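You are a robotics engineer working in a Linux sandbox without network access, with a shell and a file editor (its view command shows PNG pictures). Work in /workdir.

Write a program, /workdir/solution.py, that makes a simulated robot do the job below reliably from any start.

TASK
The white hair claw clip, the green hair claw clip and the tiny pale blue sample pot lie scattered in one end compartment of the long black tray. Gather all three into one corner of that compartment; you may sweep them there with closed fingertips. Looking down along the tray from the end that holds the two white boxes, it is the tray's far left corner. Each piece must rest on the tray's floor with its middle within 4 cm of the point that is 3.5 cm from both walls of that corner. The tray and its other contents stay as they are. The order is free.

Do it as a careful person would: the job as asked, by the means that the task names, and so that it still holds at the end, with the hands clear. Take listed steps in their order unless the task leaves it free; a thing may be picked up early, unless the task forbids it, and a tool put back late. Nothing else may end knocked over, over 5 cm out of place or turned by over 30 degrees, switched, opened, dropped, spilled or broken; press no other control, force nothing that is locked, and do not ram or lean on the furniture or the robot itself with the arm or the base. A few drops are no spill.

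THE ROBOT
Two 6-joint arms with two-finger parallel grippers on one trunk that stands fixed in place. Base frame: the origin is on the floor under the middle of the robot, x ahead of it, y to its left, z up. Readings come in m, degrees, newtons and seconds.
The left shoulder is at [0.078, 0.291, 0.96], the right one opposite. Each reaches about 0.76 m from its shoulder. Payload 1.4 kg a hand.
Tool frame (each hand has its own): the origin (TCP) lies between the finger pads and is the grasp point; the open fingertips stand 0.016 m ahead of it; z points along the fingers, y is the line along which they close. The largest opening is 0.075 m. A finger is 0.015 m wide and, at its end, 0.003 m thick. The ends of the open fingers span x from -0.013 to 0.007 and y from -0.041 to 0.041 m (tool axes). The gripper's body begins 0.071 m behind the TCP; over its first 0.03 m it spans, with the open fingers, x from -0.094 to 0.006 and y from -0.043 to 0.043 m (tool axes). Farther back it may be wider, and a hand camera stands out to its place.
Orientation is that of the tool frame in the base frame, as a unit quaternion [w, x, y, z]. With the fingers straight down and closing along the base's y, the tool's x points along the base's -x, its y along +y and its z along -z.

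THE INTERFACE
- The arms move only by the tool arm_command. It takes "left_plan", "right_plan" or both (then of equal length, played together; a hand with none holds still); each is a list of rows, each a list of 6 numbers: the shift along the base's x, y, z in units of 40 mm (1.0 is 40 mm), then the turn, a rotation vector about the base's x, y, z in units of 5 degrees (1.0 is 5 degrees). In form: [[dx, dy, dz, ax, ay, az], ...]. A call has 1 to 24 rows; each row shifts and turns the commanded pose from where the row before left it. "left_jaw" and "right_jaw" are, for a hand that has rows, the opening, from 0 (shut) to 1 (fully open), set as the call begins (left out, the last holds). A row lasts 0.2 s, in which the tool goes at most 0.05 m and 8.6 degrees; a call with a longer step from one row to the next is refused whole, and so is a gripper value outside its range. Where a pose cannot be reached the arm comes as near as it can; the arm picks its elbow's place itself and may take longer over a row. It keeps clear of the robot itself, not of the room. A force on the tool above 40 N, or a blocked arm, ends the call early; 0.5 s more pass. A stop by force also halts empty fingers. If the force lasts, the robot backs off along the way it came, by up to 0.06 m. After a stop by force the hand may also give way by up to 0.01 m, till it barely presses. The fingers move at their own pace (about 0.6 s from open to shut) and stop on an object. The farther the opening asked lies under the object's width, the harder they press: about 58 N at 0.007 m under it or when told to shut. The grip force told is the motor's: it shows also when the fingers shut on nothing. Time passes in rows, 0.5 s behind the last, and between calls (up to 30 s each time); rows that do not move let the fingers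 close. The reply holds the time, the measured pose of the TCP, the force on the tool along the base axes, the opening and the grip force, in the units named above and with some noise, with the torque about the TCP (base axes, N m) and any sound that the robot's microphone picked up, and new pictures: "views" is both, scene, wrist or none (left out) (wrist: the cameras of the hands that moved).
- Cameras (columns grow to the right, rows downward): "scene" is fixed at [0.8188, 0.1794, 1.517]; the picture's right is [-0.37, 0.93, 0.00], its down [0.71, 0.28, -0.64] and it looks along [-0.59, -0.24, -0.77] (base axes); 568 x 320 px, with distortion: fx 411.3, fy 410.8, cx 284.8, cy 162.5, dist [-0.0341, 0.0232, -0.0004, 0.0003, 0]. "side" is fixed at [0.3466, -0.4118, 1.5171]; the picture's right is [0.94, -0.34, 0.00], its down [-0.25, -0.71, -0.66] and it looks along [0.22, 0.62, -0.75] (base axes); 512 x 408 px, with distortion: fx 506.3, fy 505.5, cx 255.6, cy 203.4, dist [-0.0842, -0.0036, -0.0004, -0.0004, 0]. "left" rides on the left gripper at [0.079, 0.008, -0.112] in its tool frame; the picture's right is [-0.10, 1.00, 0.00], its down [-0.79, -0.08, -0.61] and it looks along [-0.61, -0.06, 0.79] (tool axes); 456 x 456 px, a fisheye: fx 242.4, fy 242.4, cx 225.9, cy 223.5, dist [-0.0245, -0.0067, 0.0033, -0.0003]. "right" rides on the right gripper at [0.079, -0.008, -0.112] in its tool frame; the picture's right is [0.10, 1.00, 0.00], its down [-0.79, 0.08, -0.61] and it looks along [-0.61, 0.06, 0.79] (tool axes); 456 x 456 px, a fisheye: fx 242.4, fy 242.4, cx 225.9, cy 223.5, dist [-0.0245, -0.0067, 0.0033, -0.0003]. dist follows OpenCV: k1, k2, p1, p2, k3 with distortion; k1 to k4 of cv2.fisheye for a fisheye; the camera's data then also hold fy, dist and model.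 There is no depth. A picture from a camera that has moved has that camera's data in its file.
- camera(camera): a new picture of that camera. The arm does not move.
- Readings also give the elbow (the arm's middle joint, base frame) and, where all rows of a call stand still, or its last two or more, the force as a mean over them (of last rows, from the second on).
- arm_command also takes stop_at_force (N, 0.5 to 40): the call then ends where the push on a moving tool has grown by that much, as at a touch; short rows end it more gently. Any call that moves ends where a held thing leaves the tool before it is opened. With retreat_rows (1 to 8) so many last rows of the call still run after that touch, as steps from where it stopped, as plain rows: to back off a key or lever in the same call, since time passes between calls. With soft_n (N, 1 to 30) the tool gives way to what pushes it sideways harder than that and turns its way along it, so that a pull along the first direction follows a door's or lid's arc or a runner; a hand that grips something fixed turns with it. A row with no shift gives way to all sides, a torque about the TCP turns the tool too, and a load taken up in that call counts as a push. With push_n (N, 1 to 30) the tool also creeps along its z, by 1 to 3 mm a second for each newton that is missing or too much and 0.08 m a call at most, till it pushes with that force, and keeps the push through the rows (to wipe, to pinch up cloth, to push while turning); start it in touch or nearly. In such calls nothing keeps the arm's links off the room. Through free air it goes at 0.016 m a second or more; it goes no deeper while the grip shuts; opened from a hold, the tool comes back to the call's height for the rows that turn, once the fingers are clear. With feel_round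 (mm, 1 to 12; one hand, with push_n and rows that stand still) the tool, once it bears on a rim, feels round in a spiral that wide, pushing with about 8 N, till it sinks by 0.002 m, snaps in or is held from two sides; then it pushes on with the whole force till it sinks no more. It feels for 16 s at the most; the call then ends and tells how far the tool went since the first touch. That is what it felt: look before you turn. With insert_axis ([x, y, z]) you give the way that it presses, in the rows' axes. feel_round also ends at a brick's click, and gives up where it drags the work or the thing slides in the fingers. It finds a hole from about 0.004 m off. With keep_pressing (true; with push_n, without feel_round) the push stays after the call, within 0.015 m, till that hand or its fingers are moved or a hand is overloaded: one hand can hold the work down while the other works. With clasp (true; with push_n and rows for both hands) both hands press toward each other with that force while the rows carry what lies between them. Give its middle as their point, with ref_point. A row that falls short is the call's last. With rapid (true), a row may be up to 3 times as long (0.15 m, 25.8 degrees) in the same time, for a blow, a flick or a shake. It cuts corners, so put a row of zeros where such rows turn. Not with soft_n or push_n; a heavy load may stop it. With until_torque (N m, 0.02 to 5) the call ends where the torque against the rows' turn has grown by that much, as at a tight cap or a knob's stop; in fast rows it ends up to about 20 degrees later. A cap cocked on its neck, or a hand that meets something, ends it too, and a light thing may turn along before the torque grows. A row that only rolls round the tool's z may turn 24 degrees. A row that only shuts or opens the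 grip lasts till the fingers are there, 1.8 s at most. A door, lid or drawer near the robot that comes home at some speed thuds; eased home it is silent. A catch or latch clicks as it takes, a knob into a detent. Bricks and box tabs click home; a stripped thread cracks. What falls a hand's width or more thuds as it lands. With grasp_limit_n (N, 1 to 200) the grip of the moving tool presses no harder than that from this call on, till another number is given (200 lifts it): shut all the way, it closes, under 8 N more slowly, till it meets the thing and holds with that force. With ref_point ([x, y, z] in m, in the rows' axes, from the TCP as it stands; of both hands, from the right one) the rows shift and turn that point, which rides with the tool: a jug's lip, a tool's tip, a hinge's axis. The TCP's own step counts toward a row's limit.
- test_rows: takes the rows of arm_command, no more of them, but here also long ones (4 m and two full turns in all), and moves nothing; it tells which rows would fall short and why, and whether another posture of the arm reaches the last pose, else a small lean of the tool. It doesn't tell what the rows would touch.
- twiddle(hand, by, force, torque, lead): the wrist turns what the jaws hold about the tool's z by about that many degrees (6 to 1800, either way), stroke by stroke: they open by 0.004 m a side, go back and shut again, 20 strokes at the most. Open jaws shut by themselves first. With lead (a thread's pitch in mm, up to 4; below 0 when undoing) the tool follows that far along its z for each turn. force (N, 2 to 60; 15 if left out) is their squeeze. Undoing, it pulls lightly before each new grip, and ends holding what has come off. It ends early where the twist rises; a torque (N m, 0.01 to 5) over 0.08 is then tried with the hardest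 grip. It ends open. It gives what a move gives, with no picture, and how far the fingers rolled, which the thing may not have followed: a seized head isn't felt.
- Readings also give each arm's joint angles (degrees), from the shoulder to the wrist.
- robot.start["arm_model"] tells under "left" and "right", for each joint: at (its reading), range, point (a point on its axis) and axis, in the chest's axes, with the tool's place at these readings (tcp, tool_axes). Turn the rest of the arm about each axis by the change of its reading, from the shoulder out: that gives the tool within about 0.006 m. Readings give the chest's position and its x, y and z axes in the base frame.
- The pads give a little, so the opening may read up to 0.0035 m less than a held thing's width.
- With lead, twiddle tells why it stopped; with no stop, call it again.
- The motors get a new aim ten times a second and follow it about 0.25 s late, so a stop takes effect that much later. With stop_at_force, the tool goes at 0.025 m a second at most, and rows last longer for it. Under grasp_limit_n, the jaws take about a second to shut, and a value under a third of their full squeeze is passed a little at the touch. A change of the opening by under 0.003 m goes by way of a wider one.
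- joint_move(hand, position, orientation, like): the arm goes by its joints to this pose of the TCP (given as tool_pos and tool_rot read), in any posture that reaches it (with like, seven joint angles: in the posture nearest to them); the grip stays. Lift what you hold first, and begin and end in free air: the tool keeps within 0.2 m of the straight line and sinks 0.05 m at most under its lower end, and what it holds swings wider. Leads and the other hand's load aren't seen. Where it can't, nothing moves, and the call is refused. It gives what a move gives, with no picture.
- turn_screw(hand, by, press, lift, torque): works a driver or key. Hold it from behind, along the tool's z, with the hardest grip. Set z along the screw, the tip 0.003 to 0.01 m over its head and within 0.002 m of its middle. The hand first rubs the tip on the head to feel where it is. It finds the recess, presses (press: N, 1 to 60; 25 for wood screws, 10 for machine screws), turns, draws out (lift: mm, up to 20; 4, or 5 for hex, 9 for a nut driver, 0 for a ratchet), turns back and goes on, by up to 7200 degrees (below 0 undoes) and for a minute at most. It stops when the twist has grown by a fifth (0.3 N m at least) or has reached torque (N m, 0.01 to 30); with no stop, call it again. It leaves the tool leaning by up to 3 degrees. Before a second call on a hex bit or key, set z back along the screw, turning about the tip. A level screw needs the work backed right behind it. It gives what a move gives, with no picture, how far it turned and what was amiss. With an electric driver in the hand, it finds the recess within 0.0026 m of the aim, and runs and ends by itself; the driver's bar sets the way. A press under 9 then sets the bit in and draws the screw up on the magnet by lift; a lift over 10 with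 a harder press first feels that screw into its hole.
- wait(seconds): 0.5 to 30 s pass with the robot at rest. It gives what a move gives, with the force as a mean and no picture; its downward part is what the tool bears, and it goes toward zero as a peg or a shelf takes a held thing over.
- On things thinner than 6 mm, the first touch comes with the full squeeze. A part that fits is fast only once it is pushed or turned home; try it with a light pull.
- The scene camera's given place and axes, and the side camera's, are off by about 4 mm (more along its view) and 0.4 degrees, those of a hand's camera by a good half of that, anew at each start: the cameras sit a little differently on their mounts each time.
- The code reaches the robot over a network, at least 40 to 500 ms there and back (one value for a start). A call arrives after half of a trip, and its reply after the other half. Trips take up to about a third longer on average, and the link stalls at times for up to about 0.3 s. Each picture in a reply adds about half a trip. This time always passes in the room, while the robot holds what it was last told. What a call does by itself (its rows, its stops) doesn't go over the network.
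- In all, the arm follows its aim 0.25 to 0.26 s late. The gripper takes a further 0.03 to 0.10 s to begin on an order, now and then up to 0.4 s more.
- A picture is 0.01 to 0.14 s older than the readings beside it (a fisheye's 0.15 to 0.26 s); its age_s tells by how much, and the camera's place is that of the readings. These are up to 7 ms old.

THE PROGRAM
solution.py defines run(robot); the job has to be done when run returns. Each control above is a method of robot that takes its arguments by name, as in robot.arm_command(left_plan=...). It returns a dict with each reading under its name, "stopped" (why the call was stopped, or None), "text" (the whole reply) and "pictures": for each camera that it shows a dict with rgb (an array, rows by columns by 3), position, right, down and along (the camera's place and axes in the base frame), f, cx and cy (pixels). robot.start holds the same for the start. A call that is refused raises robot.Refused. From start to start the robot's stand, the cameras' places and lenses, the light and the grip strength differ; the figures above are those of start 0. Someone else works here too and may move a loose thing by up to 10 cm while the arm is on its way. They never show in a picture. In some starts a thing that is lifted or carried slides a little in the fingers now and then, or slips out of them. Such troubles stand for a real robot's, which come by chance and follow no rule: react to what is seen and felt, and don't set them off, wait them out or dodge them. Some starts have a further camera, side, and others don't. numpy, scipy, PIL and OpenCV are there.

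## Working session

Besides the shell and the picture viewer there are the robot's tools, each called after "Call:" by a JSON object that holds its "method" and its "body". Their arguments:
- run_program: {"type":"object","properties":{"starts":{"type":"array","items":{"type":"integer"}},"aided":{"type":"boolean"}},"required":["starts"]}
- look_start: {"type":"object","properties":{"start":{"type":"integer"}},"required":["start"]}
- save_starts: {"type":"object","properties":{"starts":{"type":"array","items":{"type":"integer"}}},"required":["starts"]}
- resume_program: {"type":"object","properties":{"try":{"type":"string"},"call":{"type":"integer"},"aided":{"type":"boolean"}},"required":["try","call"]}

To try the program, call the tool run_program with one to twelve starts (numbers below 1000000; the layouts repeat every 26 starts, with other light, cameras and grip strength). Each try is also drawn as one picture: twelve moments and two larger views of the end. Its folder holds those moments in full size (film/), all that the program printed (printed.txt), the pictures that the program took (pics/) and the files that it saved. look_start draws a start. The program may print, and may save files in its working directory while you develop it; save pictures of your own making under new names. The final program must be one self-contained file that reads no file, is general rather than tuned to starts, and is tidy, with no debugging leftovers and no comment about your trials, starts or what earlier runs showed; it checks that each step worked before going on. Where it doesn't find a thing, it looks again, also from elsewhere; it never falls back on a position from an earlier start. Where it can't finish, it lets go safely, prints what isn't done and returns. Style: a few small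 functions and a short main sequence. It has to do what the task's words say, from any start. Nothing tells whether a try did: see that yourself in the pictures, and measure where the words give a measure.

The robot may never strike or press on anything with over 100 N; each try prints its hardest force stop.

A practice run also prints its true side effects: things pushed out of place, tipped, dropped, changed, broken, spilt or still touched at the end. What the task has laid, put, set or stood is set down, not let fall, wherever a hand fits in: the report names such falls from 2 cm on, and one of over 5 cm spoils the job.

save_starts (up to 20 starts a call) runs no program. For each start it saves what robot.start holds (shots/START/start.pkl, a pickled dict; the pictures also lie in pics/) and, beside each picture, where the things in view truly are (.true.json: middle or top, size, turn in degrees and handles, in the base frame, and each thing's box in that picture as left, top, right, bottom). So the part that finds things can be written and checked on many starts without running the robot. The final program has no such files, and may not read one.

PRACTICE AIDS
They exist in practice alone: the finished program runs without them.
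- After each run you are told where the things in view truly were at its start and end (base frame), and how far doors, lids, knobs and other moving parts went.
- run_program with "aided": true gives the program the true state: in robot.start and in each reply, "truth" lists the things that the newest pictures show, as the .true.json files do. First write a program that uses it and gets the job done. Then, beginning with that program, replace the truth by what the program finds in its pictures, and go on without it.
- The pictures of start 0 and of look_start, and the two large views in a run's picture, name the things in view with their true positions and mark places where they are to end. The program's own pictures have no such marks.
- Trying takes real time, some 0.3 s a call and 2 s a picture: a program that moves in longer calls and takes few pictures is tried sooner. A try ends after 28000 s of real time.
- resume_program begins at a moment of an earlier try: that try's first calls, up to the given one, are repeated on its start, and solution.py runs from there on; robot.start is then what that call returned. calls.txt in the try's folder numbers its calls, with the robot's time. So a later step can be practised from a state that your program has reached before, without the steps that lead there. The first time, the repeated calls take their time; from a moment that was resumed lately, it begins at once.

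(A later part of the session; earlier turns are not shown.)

```bash
cd /workdir && cat src/c_hand.py src/d_plan.py dev/exp3.py
```

```text
# ---------------------------------------------------------------- moving the hand

class Arm:
    """One arm, driven along joint paths with the commands leading by what its friction eats."""

    def __init__(self, robot, side):
        self.robot, self.side, self.reply = robot, side, robot.start
        model = {key: np.array(robot.start["arm_model"][side][key], float)
                 for key in ("at", "range", "point", "axis", "tcp", "tool_axes")}
        chest, origin = np.array(robot.start["chest axes"]), np.array(robot.start["chest position"])
        real = norm(model["axis"]) > 0.5
        self.axes = model["axis"][real] @ chest / norm(model["axis"][real])[:, None]
        self.points = model["point"][real] @ chest + origin
        self.tcp = model["tcp"] @ chest + origin
        self.rot = Rotation.from_matrix((model["tool_axes"] @ chest).T).as_matrix()
        self.limits = np.radians(model["range"][real].T + [[5, 5, 25, 5, 5, 5], [-5] * 6])
        self.zero = self.joints = self.aim = np.radians(model["at"][real])
        self.leads = np.outer([-1, 1], np.radians([0.2, 0.9, 0.6, 0.5, 0.3, 0.35]))

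    def forward(self, joints):
        """The TCP, the tool's rotation and the Jacobian."""
        rot, shift, lines = np.eye(3), np.zeros(3), []
        for axis, point, angle in zip(self.axes, self.points, np.moveaxis(joints - self.zero, -1, 0)):
            pivot = apply(rot, point) + shift
            rot = rot @ turn(np.multiply.outer(angle, axis))
            shift = pivot - apply(rot, point)
            lines.append((apply(rot, axis), pivot))
        tcp = apply(rot, self.tcp) + shift
        jacobian = [np.concatenate([np.cross(axis, tcp - pivot), axis], -1) for axis, pivot in lines]
        return tcp, rot @ self.rot, np.stack(jacobian, -1)

    def inverse(self, tcp, rot):
        """Joint angles with the elbow up, and whether they reach the pose well inside their limits."""
        joints = np.broadcast_to(self.zero, tcp.shape[:-1] + (6,))
        for _ in range(12):
            now, now_rot, jacobian = self.forward(joints)
            miss = np.concatenate([tcp - now, turn_between(now_rot, rot)], -1)
            across = np.swapaxes(jacobian, -1, -2)
            step = np.linalg.solve(across @ jacobian + 1e-5 * np.eye(6), across @ miss[..., None])[..., 0]
            joints = joints + step / np.maximum(1, 2 * norm(step))[..., None]
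        return joints, (norm(miss) < 1e-4) & ((joints > self.limits[0]) & (joints < self.limits[1])).all(-1)

    def drive(self, target, pace, jaw=None, views="wrist"):
        """Go to these joint angles at this many metres a row."""
        (start, end), _, _ = self.forward(np.array([self.joints, target]))
        travel = target - self.joints
        count = int(max(norm(end - start) / pace, abs(travel).sum() / 0.09)) + 2
        aims = [self.aim]
        for part in np.sin(np.linspace(0, np.pi / 2, count + 1)[1:]) ** 2:
            aims.append(self.joints + part * travel + np.clip(self.aim - self.joints + 10 * part * travel, *self.leads))
        tcp, rot, _ = self.forward(np.array(aims + aims[-1:]))
        rows = np.hstack([np.diff(tcp, axis=0) / 0.04, np.degrees(turn_between(rot[:-1], rot[1:])) / 5]).tolist()
        while rows:
            order = {f"{self.side}_plan": rows[:24], "views": "none" if rows[24:] else views}
            if jaw is not None:
                order[f"{self.side}_jaw"] = jaw
            self.reply, rows = self.robot.arm_command(**order), rows[24:]
            self.joints = self.inverse(*tool_pose(self.reply, self.side))[0]
            if self.reply["stopped"] or "out of reach" in self.reply["text"]:
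                self.aim = self.joints
                raise Hindered(f"the arm stopped short ({self.reply['stopped'] or 'out of reach'})")
        self.aim = aims[-1]
        at_bound = np.isclose(self.aim - target, self.leads)
        self.leads += 0.4 * at_bound * np.clip(target - self.joints, -0.008, 0.008)


class Hindered(Exception):
    """A step did not go as planned."""


class Hand:
    """The working hand, placed in the tray frame by its own camera's view of the tray."""

    def __init__(self, arm, tray):
        self.arm, self.tray = arm, tray
        self.error = np.zeros(6)  # the shift and the turn from the read pose to the seen one
        self.picture = HandPicture(arm.robot.start, arm.side)
        self.mount = self.picture.mount

    def pose(self, error=None):
        """The fingertips' place and the tool's rotation."""
        error = self.error if error is None else error
        (tcp, rot), (tray_rot, tray_pos) = tool_pose(self.arm.reply, self.arm.side), self.tray
        return (tcp + rot @ TIP - tray_pos) @ tray_rot + error[..., :3], turn(error[..., 3:]) @ tray_rot.T @ rot

    def joints_for(self, tip, rot):
        tray_rot, tray_pos = self.tray
        rot = tray_rot @ turn(-self.error[3:]) @ rot
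        return self.arm.inverse((tip - self.error[:3]) @ tray_rot.T + tray_pos - rot @ TIP, rot)

    def camera(self, error=None):
        """The map from the tray frame to the camera's frame."""
        tip, rot = self.pose(error)
        rot = self.mount[0] @ np.swapaxes(rot, -1, -2)
        return rot, self.mount[0] @ TIP + self.mount[1] - apply(rot, tip)

    def calibrate(self, pictures):
        """Find how the camera sits on the hand from pictures of the open fingers."""
        rot, shift = pictures[0].mount

        def place(error):
            return turn(error[..., 3:]) @ rot, apply(turn(error[..., 3:]), shift + error[..., :3] @ rot.T)

        views = [(picture, finger_edges(self.arm.side, picture.opening), place) for picture in pictures]
        views = [(Picture(picture.data), edges, place) for picture, edges, place in views]
        self.mount = place(fit_pose(views, np.zeros(6), [0.0025] * 3 + [0.003] * 3, 500)[0])

    def locate(self):
        """Correct the hand's pose by the newest picture."""
        for spread in ([0.003] * 3 + [0.02] * 3, [0.01] * 3 + [0.06] * 3):
            rot, shift = self.camera()
            error, share = fit_pose([(self.picture, tray_edges(-shift @ rot), self.camera)], self.error, spread)
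            if share > 0.65:
                self.error = error
                return
        raise Hindered("the tray is not where it was")

    def move(self, tip, rot, pace, jaw=None):
        self.arm.drive(self.joints_for(tip, rot)[0], pace, jaw)
        self.picture = HandPicture(self.arm.reply, self.arm.side)
        self.locate()


# ---------------------------------------------------------------- planning the strokes

def blade_rotation(way, twist, rake, lean, flip):
    """The tool's rotation with the fingers' flat side facing a level way, but for a twist.

    The wrist stands ahead of the tips by rake and to their left by lean, per unit of height.
    """
    rake, lean, flip = (np.asarray(value)[..., None] for value in (rake, lean, flip))
    ahead = apply(about_z(twist), at_height(way, 0))
    left = np.cross([0, 0, 1], ahead)
    z = -([0, 0, 1] + rake * ahead + lean * left)
    y = flip * np.cross(z, left)
    axes = np.stack([np.cross(y, z), y, z], -1)
    return axes / np.linalg.norm(axes, axis=-2, keepdims=True)


def postures(ways, twists):
    """Every mix of way, twist, rake, lean and flip."""
    number, *rest = (values.ravel() for values in np.meshgrid(
        np.arange(len(ways)), twists, np.linspace(-0.4, 0.3, 8), np.linspace(-0.5, 0.5, 7), [-1, 1]))
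    return ways[number], *rest


def hand_points(rot, depth=SECTIONS[-1, 0]):
    """Points along the edges of the shut hand, as seen from its tips."""
    depths = np.arange(0, depth, 0.003)
    back, front, half = (np.interp(depths, SECTIONS[:, 0], column) for column in SECTIONS.T[1:])
    return np.vstack([np.c_[x, y, -depths] for x in (back, front) for y in (-half, half)]) @ transposed(rot)


def line_span(origin, way, low, high):
    """From where to where a line runs inside a box."""
    way = np.where(abs(way) < 1e-6, 1e-6, way)
    first, last = np.where(way > 0, low, high), np.where(way > 0, high, low)
    return ((first - origin) / way).max(-1), ((last - origin) / way).min(-1)


def free_span(middle, way, rot, height, room):
    """The stretch of a line where the hand, lowered to this height, has that room from the walls."""
    points = hand_points(rot) - (rot @ FACE)[..., None, :]
    heights = points[..., 2:] - points[..., 2:].min(-2, keepdims=True) + height
    sunk = np.where(heights < RIM_Z + 0.003, points[..., :2], 0)
    return line_span(middle, way, LOW + room - sunk.min(-2), HIGH - room - sunk.max(-2))


def stroke_pose(stroke, along, height):
    """The tips' place and the tool's rotation; once down, the hand turns square and its wrist hangs back."""
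    run = np.maximum(along - stroke.landing, 0)
    rake = np.maximum(stroke.rake - run / 0.25, np.minimum(stroke.rake, -0.3))
    rot = blade_rotation(stroke.way, stroke.twist * np.maximum(1 - run / 0.025, 0), rake, stroke.lean, stroke.flip)
    spot = stroke.middle + np.asarray(along)[..., None] * stroke.way - (rot @ FACE)[..., :2]
    return at_height(spot, height - hand_points(rot, 0.01)[..., 2].min(-1)), rot


def extent(points):
    """How far a shape reaches in each of WAYS."""
    return (points[..., :2] @ WAYS.T).max(-2)


def run_to_contact(extents, obstacle, way):
    """How far a convex shape with these extents slides before it meets an outline; 1 if it never does."""
    slope = way @ WAYS.T + 1e-9
    runs = -(extents + extent(-obstacle)) / slope
    meets, leaves = np.where(slope > 0, runs, -1).max(1), np.where(slope < 0, runs, 1).min(1)
    return np.where(leaves > abs(meets), meets, 1)


def all_strokes(piece, others):
    """Strokes on a piece in many directions and postures, each with the risk of its way down."""
    way, twist, rake, lean, flip = posture = postures(WAYS[WAYS @ (GOAL - piece.middle) > -0.01], [-0.26, 0, 0.26])
    rot, middle = blade_rotation(*posture), piece.middle + 0 * way
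    tips = extent(hand_points(rot, 0.007) - (rot @ FACE)[:, None]) + middle @ WAYS.T
    touch = run_to_contact(tips - 0.1 * way @ WAYS.T, piece.outline, way) - 0.1
    entry = np.maximum((free_span(middle, way, rot, ENTRY_Z, 0)[0] + touch) / 2, touch - 0.007)
    landing, end = free_span(middle, way, rot, SWEEP_Z, WALL_ROOM)
    landing, end = np.maximum(landing, entry), np.minimum(end, touch + way @ (GOAL - piece.middle) + 0.02)
    gaps = [(-extent(-other.outline) - tips - entry[:, None] * way @ WAYS.T).max(1) - 0.002 for other in others]
    squeeze = np.maximum(0.006 - np.min([touch - entry] + gaps, axis=0), 0)
    risk = 0.03 * (twist ** 2 + (rake + 0.15) ** 2 + lean ** 2) + 0.2 * (landing - entry) + 1000 * squeeze ** 2
    strokes = select(Stroke(middle, *posture, entry, landing, touch, end, risk), np.argsort(risk))
    return select(strokes, (strokes.risk < 0.08) & (strokes.end > np.maximum(strokes.landing, strokes.touch)))


def safest_strokes(hand, strokes):
    """For each direction, the first of these strokes that the arm can reach."""
    for place, height in (("entry", HOVER_Z), ("landing", SWEEP_Z), ("end", SWEEP_Z), ("end", HOVER_Z)):
        if len(strokes.way):
            strokes = select(strokes, hand.joints_for(*stroke_pose(strokes, getattr(strokes, place), height))[1])
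    return select(strokes, np.unique(strokes.way, axis=0, return_index=True)[1])


def select(strokes, which):
    return Stroke(*(values[which] for values in strokes))


def slide(pieces, shifts, mover, way):
    """After what run of the mover each piece is carried along, and at what run the first meets a wall."""
    runs = np.zeros((len(pieces), len(pieces), len(way)))
    for i, j in itertools.permutations(range(len(pieces)), 2):
        shape = extent(pieces[i].outline) + (shifts[i] - shifts[j]) @ WAYS.T
        runs[i, j] = run_to_contact(shape, pieces[j].outline, way).clip(0)
    carried = (runs[mover][:, None] + runs).min(0)
    to_wall = [line_span(shift, way, np.minimum(LOW - piece.outline.min(0), -0.001),
                         np.maximum(HIGH - piece.outline.max(0), 0.001))[1] for piece, shift in zip(pieces, shifts)]
    return carried, (carried + to_wall).min(0)


def play_through(pieces, options, order, count=1500):
    """Try random strokes on the pieces in this order; gives the best cost and its first stroke."""
    shifts, cost, strokes = np.zeros((len(pieces), count, 2)), 0, []
    for mover in order:
        stray = norm(GOAL - pieces[mover].middle) - options[mover].way @ (GOAL - pieces[mover].middle)
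        odds = np.exp(-(options[mover].risk + stray) / 0.015)
        stroke = select(options[mover], RNG.choice(len(odds), count, p=odds / odds.sum()))
        carried, jam = slide(pieces, shifts, mover, stroke.way)
        wish = stroke.end - stroke.touch - (shifts[mover] * stroke.way).sum(1) - RNG.uniform(0, 0.035, count)
        run = np.minimum(wish, jam - 0.008)
        moved = (run - carried).clip(0)
        too_short = run < np.maximum(stroke.landing - stroke.touch, 0.004)
        cost += 0.005 + stroke.risk + 0.4 * (moved.sum(0) - run) + norm(shifts[mover]) + too_short
        shifts += moved[..., None] * stroke.way
        strokes.append(stroke._replace(end=stroke.touch + run))
    off = norm(np.array([piece.middle for piece in pieces])[:, None] + shifts - GOAL)
    cost += np.interp(off, [0, 0.015, 0.022, 0.03, 0.04, 0.2], [0, 0.002, 0.007, 0.04, 0.1, 0.4]).sum(0)
    return cost.min(), select(strokes[0], cost.argmin())


def plan_stroke(hand, pieces):
    """The first stroke of the best way found to gather the pieces, or None."""
    options = [safest_strokes(hand, all_strokes(piece, pieces[:i] + pieces[i + 1:])) for i, piece in enumerate(pieces)]
    movable = [i for i, strokes in enumerate(options) if len(strokes.way)]
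    plans = [play_through(pieces, options, order)
             for length in (1, 2, 3) for order in itertools.permutations(movable, length)]
    cost, stroke = min(plans, key=lambda plan: plan[0], default=(1, None))
    return stroke if cost < 1 else None


def viewpoint(hand, avoid=None):
    """A tool pose nearby from which the camera sees the whole compartment from above."""
    rot = blade_rotation(*postures(WAYS[:len(WAYS) // 2:3], [0]))
    eye = at_height((LOW + HIGH) / 2 + 0.03 * rot[:, :2, 0], 0.22)
    tip = eye + rot @ (TIP + hand.mount[1] @ hand.mount[0])
    spots = np.array(list(itertools.product(*np.linspace(LOW - 0.01, HIGH + 0.01, 5).T, [0, RIM_Z])))
    seen = hand.picture.index(hand.picture.project((spots - eye[:, None]) @ rot @ hand.mount[0].T))[2]
    joints, reachable = hand.joints_for(tip, rot)
    cost = 0.3 * norm(joints - hand.arm.joints) + 10 * rot[:, 2, 2] - 10 * seen.mean(1)
    cost[~reachable | (tip[:, 2] < HOVER_Z)] = np.inf
    if np.isinf(cost.min()):
        raise Hindered("the compartment is out of reach")
    return tip[cost.argmin()], rot[cost.argmin()]

import pickle,time
np.set_printoptions(precision=1,suppress=True,linewidth=200)
def true_pieces(truth,T):
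    out=[]
    jaws=[t for t in truth if t['name']=='hair claw jaw']
    for t in truth:
        c=np.array(t.get('centre',[0,0,0]))-T
        if t['name']=='hair claw clip' and jaws:
            j=min(jaws,key=lambda j:norm(np.array(j['centre'])-T-c));m=((c+j['centre']-T)/2)[:2]
            a=np.array(j['axis'][:2]);a/=norm(a)+1e-9;b=a[::-1]*[1,-1]
            out.append(Piece('green' if max(t['size'])>0.032 else 'white',m,np.array([m+i*a*max(t['size'])/2+k*b*0.0105 for i in(-1,1) for k in(-1,1)])))
        if t['name']=='sample pot lid': out.append(Piece('pot',c[:2],c[:2]+0.011*WAYS))
    return out
def brief(truth,T):
    return ' '.join(f"{'P' if 'pot' in t['name'] else 'T' if 'tray' in t['name'] else 'G' if max(t['size'])>0.032 else 'W'}{np.rint((np.array(t['centre'])-T)*1000).astype(int).tolist()}/{t['yaw']:.0f}/{t['tilt']}".replace(' ','') for t in sorted(truth,key=lambda t:max(t.get('size',[0]))) if t['name'] in('hair claw clip','sample pot lid','lift-out tray'))
_print=print
def run(robot):
    F=open('trace.txt','w')
    def print(*a): _print(*a,file=F,flush=True)
    st=robot.start;LOG=[]
    T=np.array([t for t in st['truth'] if t['name']=='lift-out tray'][0]['centre']);T[2]=.803
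    tray=find_tray([Picture(st['pictures'][c]) for c in('scene','side') if c in st['pictures']],[HandPicture(st,h) for h in('left','right')])
    mid=tray[0]@np.r_[(LOW+HIGH)/2,0]+tray[1]
    arm,idle=sorted([Arm(robot,h) for h in('left','right')],key=lambda a:norm(a.points[0]-mid))
    idle.drive(np.r_[0,idle.joints[1:]],0.03,views='none')
    hand=Hand(arm,tray);first=hand.picture
    def mv(tip,rot,pace,jaw=None,tag=''):
        hand.move(tip,rot,pace,jaw);p,R=hand.pose()
        LOG.append(dict(d=arm.reply,cam=hand.camera(),tag=tag,side=arm.side,aim=arm.aim,q=arm.joints,tip=p,rot=R,want=tip,err=hand.error,T=T))
        print(tag,tip*1000,'miss',(p-tip)*1000,'err',hand.error[:3]*1000,'F',arm.reply[arm.side+'_contact_force'],brief(arm.reply['truth'],T))
    eye=np.r_[(LOW+HIGH)/2,0.215]
    try:
        mv(*viewpoint(hand),0.03,tag='first')
        hand.calibrate([first,hand.picture]);hand.locate()
        for k in range(6):
            mv(*viewpoint(hand),0.03,jaw=0,tag='view')
            pieces=true_pieces(arm.reply['truth'],T);t=time.time()
            print([(p.name,round(norm(p.middle-GOAL)*1000)) for p in pieces])
            if all(norm(p.middle-GOAL)<NEAR_ENOUGH for p in pieces): break
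            s=plan_stroke(hand,pieces)
            if s is None: break
            print('STROKE',say(s),round(time.time()-t,1))
            mv(*stroke_pose(s,s.entry,HOVER_Z),0.02,tag='hover')
            W=[(s.entry,0.04),(s.entry,0.029),(s.entry,ENTRY_Z),((s.entry+s.landing)/2,(ENTRY_Z+SWEEP_Z)/2)]+[(a,SWEEP_Z) for a in np.linspace(s.landing,s.end,int((s.end-s.landing)/0.014)+2)]
            for a,z in W:
                w,r=stroke_pose(s,a,z);mv(w,r,0.004)
                if norm(hand.pose()[0]-w)>0.008: print('blocked');break
            back=hand.pose()[0][:2]-0.003*s.way
            mv(np.r_[back,0.02],r,0.004,tag='up')
            mv(np.r_[back,HOVER_Z],r,0.015,tag='up')
    finally: pickle.dump(LOG,open('log.pkl','wb'))

def say(s): return f"{s.middle*1000} way {np.degrees(np.arctan2(*s.way[::-1])):.0f} tw {s.twist} rake {s.rake:.1f} lean {s.lean:.2f} flip {s.flip} room {(s.touch-s.entry)*1000:.1f} land {(s.landing-s.touch)*1000:.1f} risk {s.risk*1000:.0f} -> {(s.middle+(s.end-s.touch)*s.way)*1000}"
```

View /workdir/start0/pics/000_side.png

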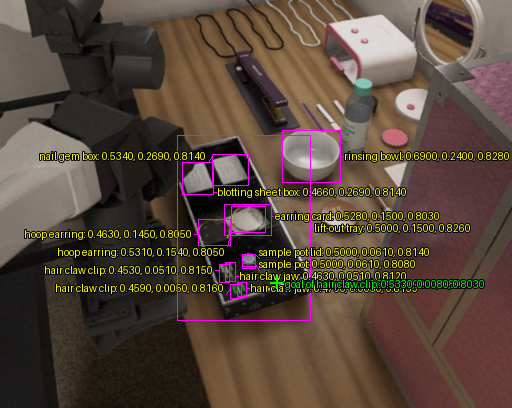

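```bash
cd /workdir && ls runs dev && cat runs/006_start2/trace.txt | cut -c1-220 && cat dev/t8.py && cat dev/show.py
```

```text
dev:
X.pkl
armlib.py
cam.py
collect.py
dry.py
exp2.py
exp3.py
exp4.py
finger.py
kin.py
mont.py
rim.py
rim2.py
show.py
summ.py
t1.py
t10.py
t11.py
t12.py
t13.py
t14.py
t15.py
t2.py
t3.py
t4.py
t5.py
t6.py
t7.py
t8.py
t9.py
views.pkl

runs:
003_start1
004_start0
004_start2
004_start3
005_start0
005_start1
006_start2
006_start3
006_start4
006_start5
006_start6
006_start7
007_start5
first [  32.4 -167.8   96.5] miss [-5.7  0.7  3. ] err [-7.7 -0.8  3.2] F [-8.0, -1.5, -1.6] P[0,-89,11]/-90/0 W[-47,-99,12]/-90/0 G[-41,-145,13]/-90/0 T[0,0,23]/-90/0
view [  31.6 -167.9   95.7] miss [-0.8 -1.5 -1.1] err [-9.5 -0.6  2.4] F [-7.2, -2.0, -1.2] P[0,-89,11]/-90/0 W[-47,-99,12]/-90/0 G[-41,-145,13]/-90/0 T[0,0,23]/-90/0
[('green', 69), ('white', 85), ('pot', 60)]
STROKE [  0. -89.] way -55 tw 0.0 rake -0.0 lean -0.50 flip -1 room 5.4 land -0.7 risk 10 -> [  42.9 -150.3] 6.2
hover [-12.6 -74.2  78.1] miss [-0.7 -4.3 -4.2] err [-8.6 -4.3 -0.5] F [0.0, -0.7, -2.6] P[0,-89,11]/-90/0 W[-47,-99,12]/-90/0 G[-41,-145,13]/-90/0 T[0,0,23]/-90/0
 [-12.6 -74.2  43.1] miss [-2.   0.5 -2.6] err [-8.7 -4.1 -0.4] F [1.8, 0.4, -0.6] P[0,-89,11]/-90/0 W[-47,-99,12]/-90/0 G[-41,-145,13]/-90/0 T[0,0,23]/-90/0
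 [-12.6 -74.2  32.1] miss [-1.2  0.7  0.8] err [-9.  -3.5 -0.7] F [3.7, 2.1, -0.3] P[0,-89,11]/-90/0 W[-47,-99,12]/-90/0 G[-41,-145,13]/-90/0 T[0,0,23]/-90/0
 [-12.6 -74.2  24.1] miss [-1.2  0.4 -1.5] err [-9.5 -1.5  0.6] F [-0.3, -0.1, 1.4] P[0,-89,11]/-90/0 W[-47,-99,12]/-90/0 G[-41,-145,13]/-90/0 T[0,0,23]/-90/0
 [-11.2 -76.1  16.6] miss [-2.2 -1.5 -3. ] err [-10.1  -1.2   0.4] F [-2.0, -0.6, 1.1] P[0,-89,11]/-90/0 W[-47,-99,12]/-90/0 G[-41,-145,13]/-90/0 T[0,0,23]/-90/0
 [ -9.9 -78.    9.1] miss [-0.3 -0.5 -1.8] err [-9.8 -1.4  0.3] F [-1.3, -0.1, 0.8] P[0,-89,11]/-90/0 W[-47,-99,12]/-90/0 G[-41,-145,13]/-90/0 T[0,0,23]/-90/0
 [ -2.6 -88.4   9.2] miss [-0.9  0.6 -3.9] err [-10.2  -1.   -0.8] F [-0.4, 0.9, -1.7] P[6,-98,11]/-91/0 W[-47,-99,12]/-90/0 G[-41,-145,13]/-90/0 T[0,0,23]/-90/0
 [  4.7 -98.9   9.3] miss [ 1.1 -0.3  2.4] err [-10.5  -0.7  -1.2] F [-0.8, 0.6, -2.2] P[15,-109,11]/-95/0 W[-47,-99,12]/-90/0 G[-41,-145,13]/-90/0 T[0,0,23]/-90/0
 [  12.  -109.3    9.4] miss [1.8 0.2 0.8] err [-9.9 -0.6 -0.4] F [-0.6, 0.1, 2.7] P[23,-118,11]/-94/0 W[-47,-99,12]/-90/0 G[-41,-145,13]/-90/0 T[0,0,23]/-90/0
 [  19.3 -119.8    9.4] miss [-1.2  0.2 -2.1] err [-10.1  -0.2  -0.5] F [-5.7, -2.1, -0.2] P[30,-126,11]/-92/0 W[-47,-99,12]/-90/0 G[-41,-145,13]/-90/0 T[0,0,23]/-90/0
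 [  26.6 -130.2    9.4] miss [ 0.4  0.7 -0.2] err [-9.8 -0.1 -0.9] F [-5.5, -1.5, 0.6] P[39,-136,11]/-87/0 W[-47,-99,12]/-90/0 G[-41,-145,13]/-90/0 T[0,0,23]/-90/0
 [  33.9 -140.6    9.5] miss [ 1.2 -0.7  1. ] err [-9.7 -0.3 -1. ] F [-0.9, 0.6, 2.6] P[47,-147,11]/-83/0 W[-47,-99,12]/-90/0 G[-41,-145,13]/-90/0 T[0,0,23]/-90/0
up [  33.3 -138.9   20. ] miss [ 0.2 -2.9 -2. ] err [-8.9 -3.  -2.5] F [-1.3, -0.6, -2.9] P[47,-147,11]/-83/0 W[-47,-99,12]/-90/0 G[-41,-145,13]/-90/0 T[0,0,23]/-90/0
up [  33.3 -138.9   75. ] miss [0.2 0.9 0.4] err [-9.1 -2.5 -3.4] F [-6.1, -3.9, -2.9] P[47,-147,11]/-83/0 W[-47,-99,12]/-90/0 G[-41,-145,13]/-90/0 T[0,0,23]/-90/0
view [  31.6 -167.9   95.7] miss [-2.4  1.1 -8.5] err [-8.9 -0.9  1.2] F [6.4, 2.5, 1.0] P[47,-147,11]/-83/0 W[-47,-99,12]/-90/0 G[-41,-145,13]/-90/0 T[0,0,23]/-90/0
[('green', 69), ('white', 85), ('pot', 16)]
STROKE [-42. -99.] way -15 tw 0.26 rake 0.1 lean -0.50 flip -1 room 3.0 land 2.7 risk 21 -> [  40.4 -121.1] 3.7
hover [-59.5 -96.2  78.3] miss [ 0.2 -5.6  7.9] err [-8.3 -4.8  2.3] F [-0.4, -1.6, -0.2] P[47,-147,11]/-83/0 W[-47,-99,12]/-90/0 G[-41,-145,13]/-90/0 T[0,0,23]/-90/0
 [-59.5 -96.2  43.3] miss [0.5 0.4 1.4] err [-8.2 -5.3  2.3] F [4.8, 0.9, -0.4] P[47,-147,11]/-83/0 W[-47,-99,12]/-90/0 G[-41,-145,13]/-90/0 T[0,0,23]/-90/0
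 [-59.5 -96.2  32.3] miss [1.6 0.6 0.9] err [-8.1 -5.2  2.5] F [6.3, 2.3, 0.2] P[47,-147,11]/-83/0 W[-47,-99,12]/-90/0 G[-41,-145,13]/-90/0 T[0,0,23]/-90/0
 [-59.5 -96.2  24.3] miss [0.2 0.5 2. ] err [-8.4 -5.4  3.1] F [-1.4, -2.9, -0.5] P[47,-147,11]/-83/0 W[-47,-99,12]/-90/0 G[-41,-145,13]/-90/0 T[0,0,23]/-90/0
 [-56.8 -96.9  16.8] miss [-0.   1.7 -0. ] err [-9.3 -2.9  3.1] F [0.5, 0.6, 2.0] P[47,-147,11]/-83/0 W[-47,-99,12]/-90/0 G[-41,-145,13]/-90/0 T[0,0,23]/-90/0
 [-54.  -97.7   9.3] miss [3.8 2.3 3.1] err [-9.2 -2.9  2.9] F [-8.1, -3.1, 0.5] P[47,-147,11]/-83/0 W[-41,-99,12]/-86/0 G[-41,-145,13]/-90/0 T[0,0,23]/-90/0
 [ -40.8 -101.2    9.2] miss [-1.   0.4 -1.8] err [-10.1  -2.3   1.5] F [0.5, 0.1, -1.6] P[47,-147,11]/-83/0 W[-32,-99,12]/-93/0 G[-41,-145,13]/-90/0 T[0,0,23]/-90/0
 [ -27.5 -104.7    9.2] miss [ 0.1 -0.8 -0.3] err [-10.2  -2.4   0.6] F [2.7, 1.0, -1.7] P[47,-147,11]/-83/0 W[-18,-101,12]/-99/0 G[-41,-145,13]/-90/0 T[0,0,23]/-90/0
 [ -14.1 -108.3    9.2] miss [1.9 2.  3.3] err [-10.2  -2.    0.9] F [-4.8, -2.7, 0.8] P[48,-147,11]/-83/0 W[-6,-103,14]/-88/11 G[-41,-145,13]/-90/0 T[0,0,23]/-90/0
 [  -0.6 -112.     9.3] miss [-0.6 -0.1 -1.3] err [-10.2  -1.9   0.4] F [-0.7, -0.1, 1.3] P[48,-147,11]/-83/0 W[6,-105,13]/-84/4 G[-41,-145,13]/-90/0 T[0,0,23]/-90/0
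 [  12.9 -115.6    9.4] miss [0.5 3.6 3.1] err [-11.1  -1.8  -0.4] F [1.3, 0.6, 1.8] P[48,-147,11]/-83/0 W[19,-104,14]/-80/10 G[-41,-145,13]/-90/0 T[0,0,23]/-90/0
 [  26.3 -119.2    9.4] miss [-6.8  4.8  4. ] err [-11.4  -0.9   0.2] F [-4.3, -0.2, 3.2] P[48,-147,11]/-83/0 W[24,-104,14]/-77/11 G[-40,-145,13]/-90/0 T[0,0,23]/-90/0
blocked
up [  16.6 -113.6   20. ] miss [ 4.7 -4.2 -0.6] err [-10.2  -4.8  -1.7] F [7.1, 2.9, -0.3] P[48,-147,11]/-83/0 W[26,-105,13]/-75/4 G[-40,-145,13]/-90/0 T[1,0,23]/-90/0
up [  16.6 -113.6   75. ] miss [-0.9 -0.6 -2.7] err [-9.9 -4.9 -1.7] F [-0.1, -0.8, -2.5] P[48,-147,11]/-83/0 W[25,-105,12]/-75/0 G[-40,-145,13]/-90/0 T[1,0,23]/-90/0
view [-13.5 -61.7  95.4] miss [ 1.1 -4.1 -5.5] err [-9.  -6.5 -2.1] F [-1.5, -1.8, 0.2] P[48,-147,11]/-83/0 W[25,-105,12]/-75/0 G[-40,-145,13]/-90/0 T[1,0,23]/-90/0
[('green', 68), ('white', 36), ('pot', 17)]
STROKE [  30. -104.] way -65 tw 0.0 rake -0.1 lean -0.50 flip -1 room 7.0 land -6.3 risk 8 -> [  39.5 -124.4] 3.8
hover [ 17.  -80.4  78.3] miss [5.2 6.3 3.8] err [-10.   -1.1   0.1] F [2.8, 2.8, 1.7] P[48,-147,11]/-83/0 W[25,-105,12]/-75/0 G[-40,-145,13]/-90/0 T[1,0,23]/-90/0
 [ 17.  -80.4  43.3] miss [ 0.  -0.1 -4.9] err [-10.6  -0.8  -1.8] F [7.9, 5.1, 1.5] P[48,-147,11]/-83/0 W[25,-105,12]/-75/0 G[-40,-145,13]/-90/0 T[1,0,23]/-90/0
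 [ 17.  -80.4  32.3] miss [2.2 0.1 3.2] err [-10.5  -1.3  -1.6] F [5.8, 3.3, 1.2] P[48,-147,11]/-83/0 W[25,-105,12]/-75/0 G[-40,-145,13]/-90/0 T[1,0,23]/-90/0
 [ 17.  -80.4  24.3] miss [2.6 1.  2.3] err [-9.1 -3.  -0.8] F [0.2, 0.7, 1.2] P[48,-147,11]/-83/0 W[25,-105,12]/-75/0 G[-40,-145,13]/-90/0 T[1,0,23]/-90/0
 [ 17.2 -80.8  16.8] miss [ 1.   0.2 -1.5] err [-9.  -3.5 -0.7] F [-5.2, -3.1, 0.2] P[48,-147,11]/-83/0 W[25,-105,12]/-75/0 G[-40,-145,13]/-90/0 T[1,0,23]/-90/0
 [ 17.3 -81.1   9.3] miss [ 0.1  0.5 -2.3] err [-9.6 -1.8 -0.1] F [1.9, 1.7, 1.7] P[48,-147,11]/-83/0 W[25,-105,12]/-75/0 G[-40,-145,13]/-90/0 T[1,0,23]/-90/0
 [ 21.4 -89.9   9.4] miss [-1.8 -1.  -1.7] err [-10.3  -0.8  -0.8] F [-2.6, -1.3, 0.4] P[48,-147,11]/-83/0 W[26,-107,12]/-74/0 G[-40,-145,13]/-90/0 T[1,0,23]/-90/0
 [ 25.5 -98.7   9.4] miss [-0.4  2.7 -0. ] err [-10.7  -0.7  -1.8] F [6.7, 3.9, 0.6] P[48,-147,11]/-83/0 W[30,-112,12]/-75/0 G[-40,-145,13]/-90/0 T[1,0,23]/-90/0
 [  29.6 -107.5    9.4] miss [-0.2  1.1 -0.3] err [-10.5  -0.3  -2. ] F [6.3, 5.2, -0.1] P[48,-147,11]/-83/0 W[36,-122,12]/-70/0 G[-40,-145,13]/-90/0 T[1,0,23]/-90/0
up [  28.2 -103.7   20. ] miss [ 1.7 -4.6  3. ] err [-8.6 -3.5 -1.3] F [-6.1, -3.4, -0.5] P[48,-147,11]/-83/0 W[36,-123,12]/-67/0 G[-40,-145,13]/-90/0 T[1,0,23]/-90/0
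up [  28.2 -103.7   75. ] miss [ 0.4 -1.   2.1] err [-9.  -3.8 -1.5] F [-6.5, -5.5, -1.4] P[48,-147,11]/-83/0 W[36,-123,12]/-67/0 G[-40,-145,13]/-90/0 T[1,0,23]/-90/0
view [  31.6 -167.9   95.7] miss [-0.8  4.9  8.6] err [-9.9 -0.9  1.6] F [3.0, 0.9, -0.1] P[48,-147,11]/-83/0 W[36,-123,12]/-67/0 G[-40,-145,13]/-90/0 T[1,0,23]/-90/0
[('green', 68), ('white', 20), ('pot', 17)]
STROKE [ -34.5 -145. ] way 0 tw 0.0 rake -0.0 lean -0.17 flip -1 room 6.4 land -3.9 risk 2 -> [  21.7 -145. ] 3.8
hover [ -54.5 -147.6   76.2] miss [-0.9 -3.   1.5] err [-10.4  -3.2   0.4] F [6.1, 1.4, 0.9] P[48,-147,11]/-83/0 W[36,-123,12]/-67/0 G[-40,-145,13]/-90/0 T[1,0,23]/-90/0
 [ -54.5 -147.6   41.2] miss [ 0.5 -1.1  1.3] err [-10.   -4.1   1.4] F [5.9, 2.2, -0.1] P[48,-147,11]/-83/0 W[36,-123,12]/-67/0 G[-40,-145,13]/-90/0 T[1,0,23]/-90/0
 [ -54.5 -147.6   30.2] miss [ 0.  -0.1  0.4] err [-10.   -4.3   1.6] F [5.7, 2.1, 0.4] P[48,-147,11]/-83/0 W[36,-123,12]/-67/0 G[-40,-145,13]/-90/0 T[1,0,23]/-90/0
 [ -54.5 -147.6   22.2] miss [ 0.7 -0.4  3.5] err [-9.5 -4.3  2.7] F [-0.9, 0.1, 1.4] P[48,-147,11]/-83/0 W[36,-123,12]/-67/0 G[-40,-145,13]/-90/0 T[1,0,23]/-90/0
 [ -53.2 -147.6   14.7] miss [-1.6 -0.5 -0.9] err [-9.7 -4.4  2.5] F [-2.7, -2.4, -0.1] P[48,-147,11]/-83/0 W[36,-123,12]/-67/0 G[-40,-145,13]/-90/0 T[1,0,23]/-90/0
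 [ -51.9 -147.6    7.2] miss [-1.   0.1  1. ] err [-10.5  -2.9   2.8] F [-4.4, -2.8, 0.5] P[48,-147,11]/-83/0 W[36,-123,12]/-67/0 G[-40,-145,13]/-90/0 T[1,0,23]/-90/0
 [ -39.8 -147.6    7.2] miss [-1.7  0.4 -2.3] err [-10.9  -1.6   1.7] F [-5.3, -0.8, 1.1] P[48,-147,11]/-83/0 W[36,-123,12]/-67/0 G[-32,-145,13]/-88/0 T[1,0,23]/-90/0
 [ -27.6 -147.6    7.3] miss [-0.6 -0.3 -0.6] err [-11.7  -1.9  -0.4] F [-4.7, -1.9, -0.3] P[48,-147,11]/-83/0 W[36,-123,12]/-67/0 G[-19,-145,13]/-88/0 T[1,0,23]/-90/0
 [ -15.5 -147.6    7.4] miss [1.3 0.3 2.2] err [-11.2  -1.2   0.5] F [-8.7, -3.2, 1.5] P[48,-147,11]/-83/0 W[36,-123,12]/-67/0 G[-7,-145,13]/-88/0 T[1,0,23]/-90/0
 [  -3.4 -147.6    7.5] miss [0.4 1.2 0.9] err [-11.4  -1.4   0.1] F [-7.5, -2.7, 0.8] P[48,-147,11]/-83/0 W[36,-123,12]/-67/0 G[5,-144,13]/-85/0 T[1,0,23]/-90/0
 [   8.8 -147.6    7.6] miss [-0.5  1.1  0. ] err [-11.4  -1.3  -0.5] F [-5.7, -1.9, 1.0] P[48,-147,11]/-83/0 W[36,-123,12]/-67/0 G[16,-143,13]/-87/0 T[1,0,23]/-90/0
up [   5.3 -146.6   20. ] miss [ 3.9 -0.8 -0. ] err [-10.5  -3.9  -1.5] F [6.2, 3.1, -0.5] P[48,-147,11]/-83/0 W[36,-123,12]/-67/0 G[17,-143,13]/-87/0 T[1,0,23]/-90/0
up [   5.3 -146.6   75. ] miss [-0.8 -1.  -0.7] err [-10.9  -4.1  -1.8] F [6.2, 1.5, -1.3] P[48,-147,11]/-83/0 W[36,-123,12]/-67/0 G[17,-143,13]/-87/0 T[1,0,23]/-90/0
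view [-13.5 -61.7  95.4] miss [ 1.5 -2.  -1.7] err [-9.3 -6.6 -2.3] F [2.0, 1.0, -1.4] P[48,-147,11]/-83/0 W[36,-123,12]/-67/0 G[17,-143,13]/-87/0 T[1,0,23]/-90/0
[('green', 11), ('white', 20), ('pot', 17)]
import json
exec(open('solution.py').read())
for s in range(4):
    class R: start=pickle.load(open(f'shots/{s}/start.pkl','rb'))
    truth=json.load(open(f'shots/{s}/pics/000_scene.true.json'))['things']
    T=np.array([t for t in truth if t['name']=='lift-out tray'][0]['centre']);T[2]=.803
    mid=T+np.r_[(LOW+HIGH)/2,0]
    arm,idle=sorted([Arm(R,h) for h in('left','right')],key=lambda a:norm(a.points[0]-mid))
    print(s,arm.side,np.degrees(arm.limits).tolist() if s==0 else '',idle.forward(np.r_[0,idle.joints[1:]])[0]*1000)
    hand=Hand(arm,(np.eye(3),T));t=time.time()
    tip,rot=viewpoint(hand);print(tip*1000,rot[:,2]*10,rot[:,0]*10,np.degrees(hand.joints_for(tip,rot)[0]),time.time()-t)
    P=true_pieces(truth,T)
    for k in range(6):
        if all(norm(p.middle-GOAL)<NEAR_ENOUGH for p in P): break
        t=time.time();st=plan_stroke(hand,P)
        if st is None: break
        i=np.argmin([norm(p.middle-st.middle) for p in P]);c,_=slide(P,np.zeros((3,1,2)),i,st.way[None]);sh=(st.end-st.touch-c).clip(0)*st.way
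        P=[p._replace(middle=p.middle+d,outline=p.outline+d) for p,d in zip(P,sh)]
        print(' ',P[i].name,say(st),round(time.time()-t,1))
    print([(p.name,round(norm(p.middle-GOAL)*1000)) for p in P])
import sys
exec(open('solution.py').read())
import pickle
def draw(l,s=2):
    P=HandPicture(l['d'],l['side']);R,t=l['cam']
    im=cv2.resize((255*(P.rgb[...,::-1]/255.)**.6).astype(np.uint8),None,fx=s,fy=s,interpolation=cv2.INTER_CUBIC)
    def pts(X,c):
        for u in P.project(np.array(X)@R.T+t): cv2.circle(im,tuple(np.rint((u+.5)*s-.5).astype(int)),1,c,-1)
    pts(tray_edges(-t@R)[:,0],(0,255,0))
    for th in l['d'].get('truth',[]):
        if th['name']=='sample pot lid': pts(th['centre']-l['T']+np.c_[0.011*WAYS[::4],0.0035+0*WAYS[::4,0]],(0,0,255))
        if 'hair claw' in th['name']: pts([th['centre']-l['T']],(0,0,255))
    H=hand_points(np.eye(3));pts(H[H[:,2]>-0.07]@l['rot'].T+l['tip'],(255,255,0))
    return im
if __name__=='__main__':
    L=pickle.load(open(f'runs/{sys.argv[1]}/log.pkl','rb'))
    I=[draw(L[int(k)])[250:700,150:650] for k in sys.argv[2:]]
    I+=[0*I[0]]*(-len(I)%3)
    cv2.imwrite('/tmp/m.png',np.vstack([np.hstack(I[i:i+3]) for i in range(0,len(I),3)]))
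```

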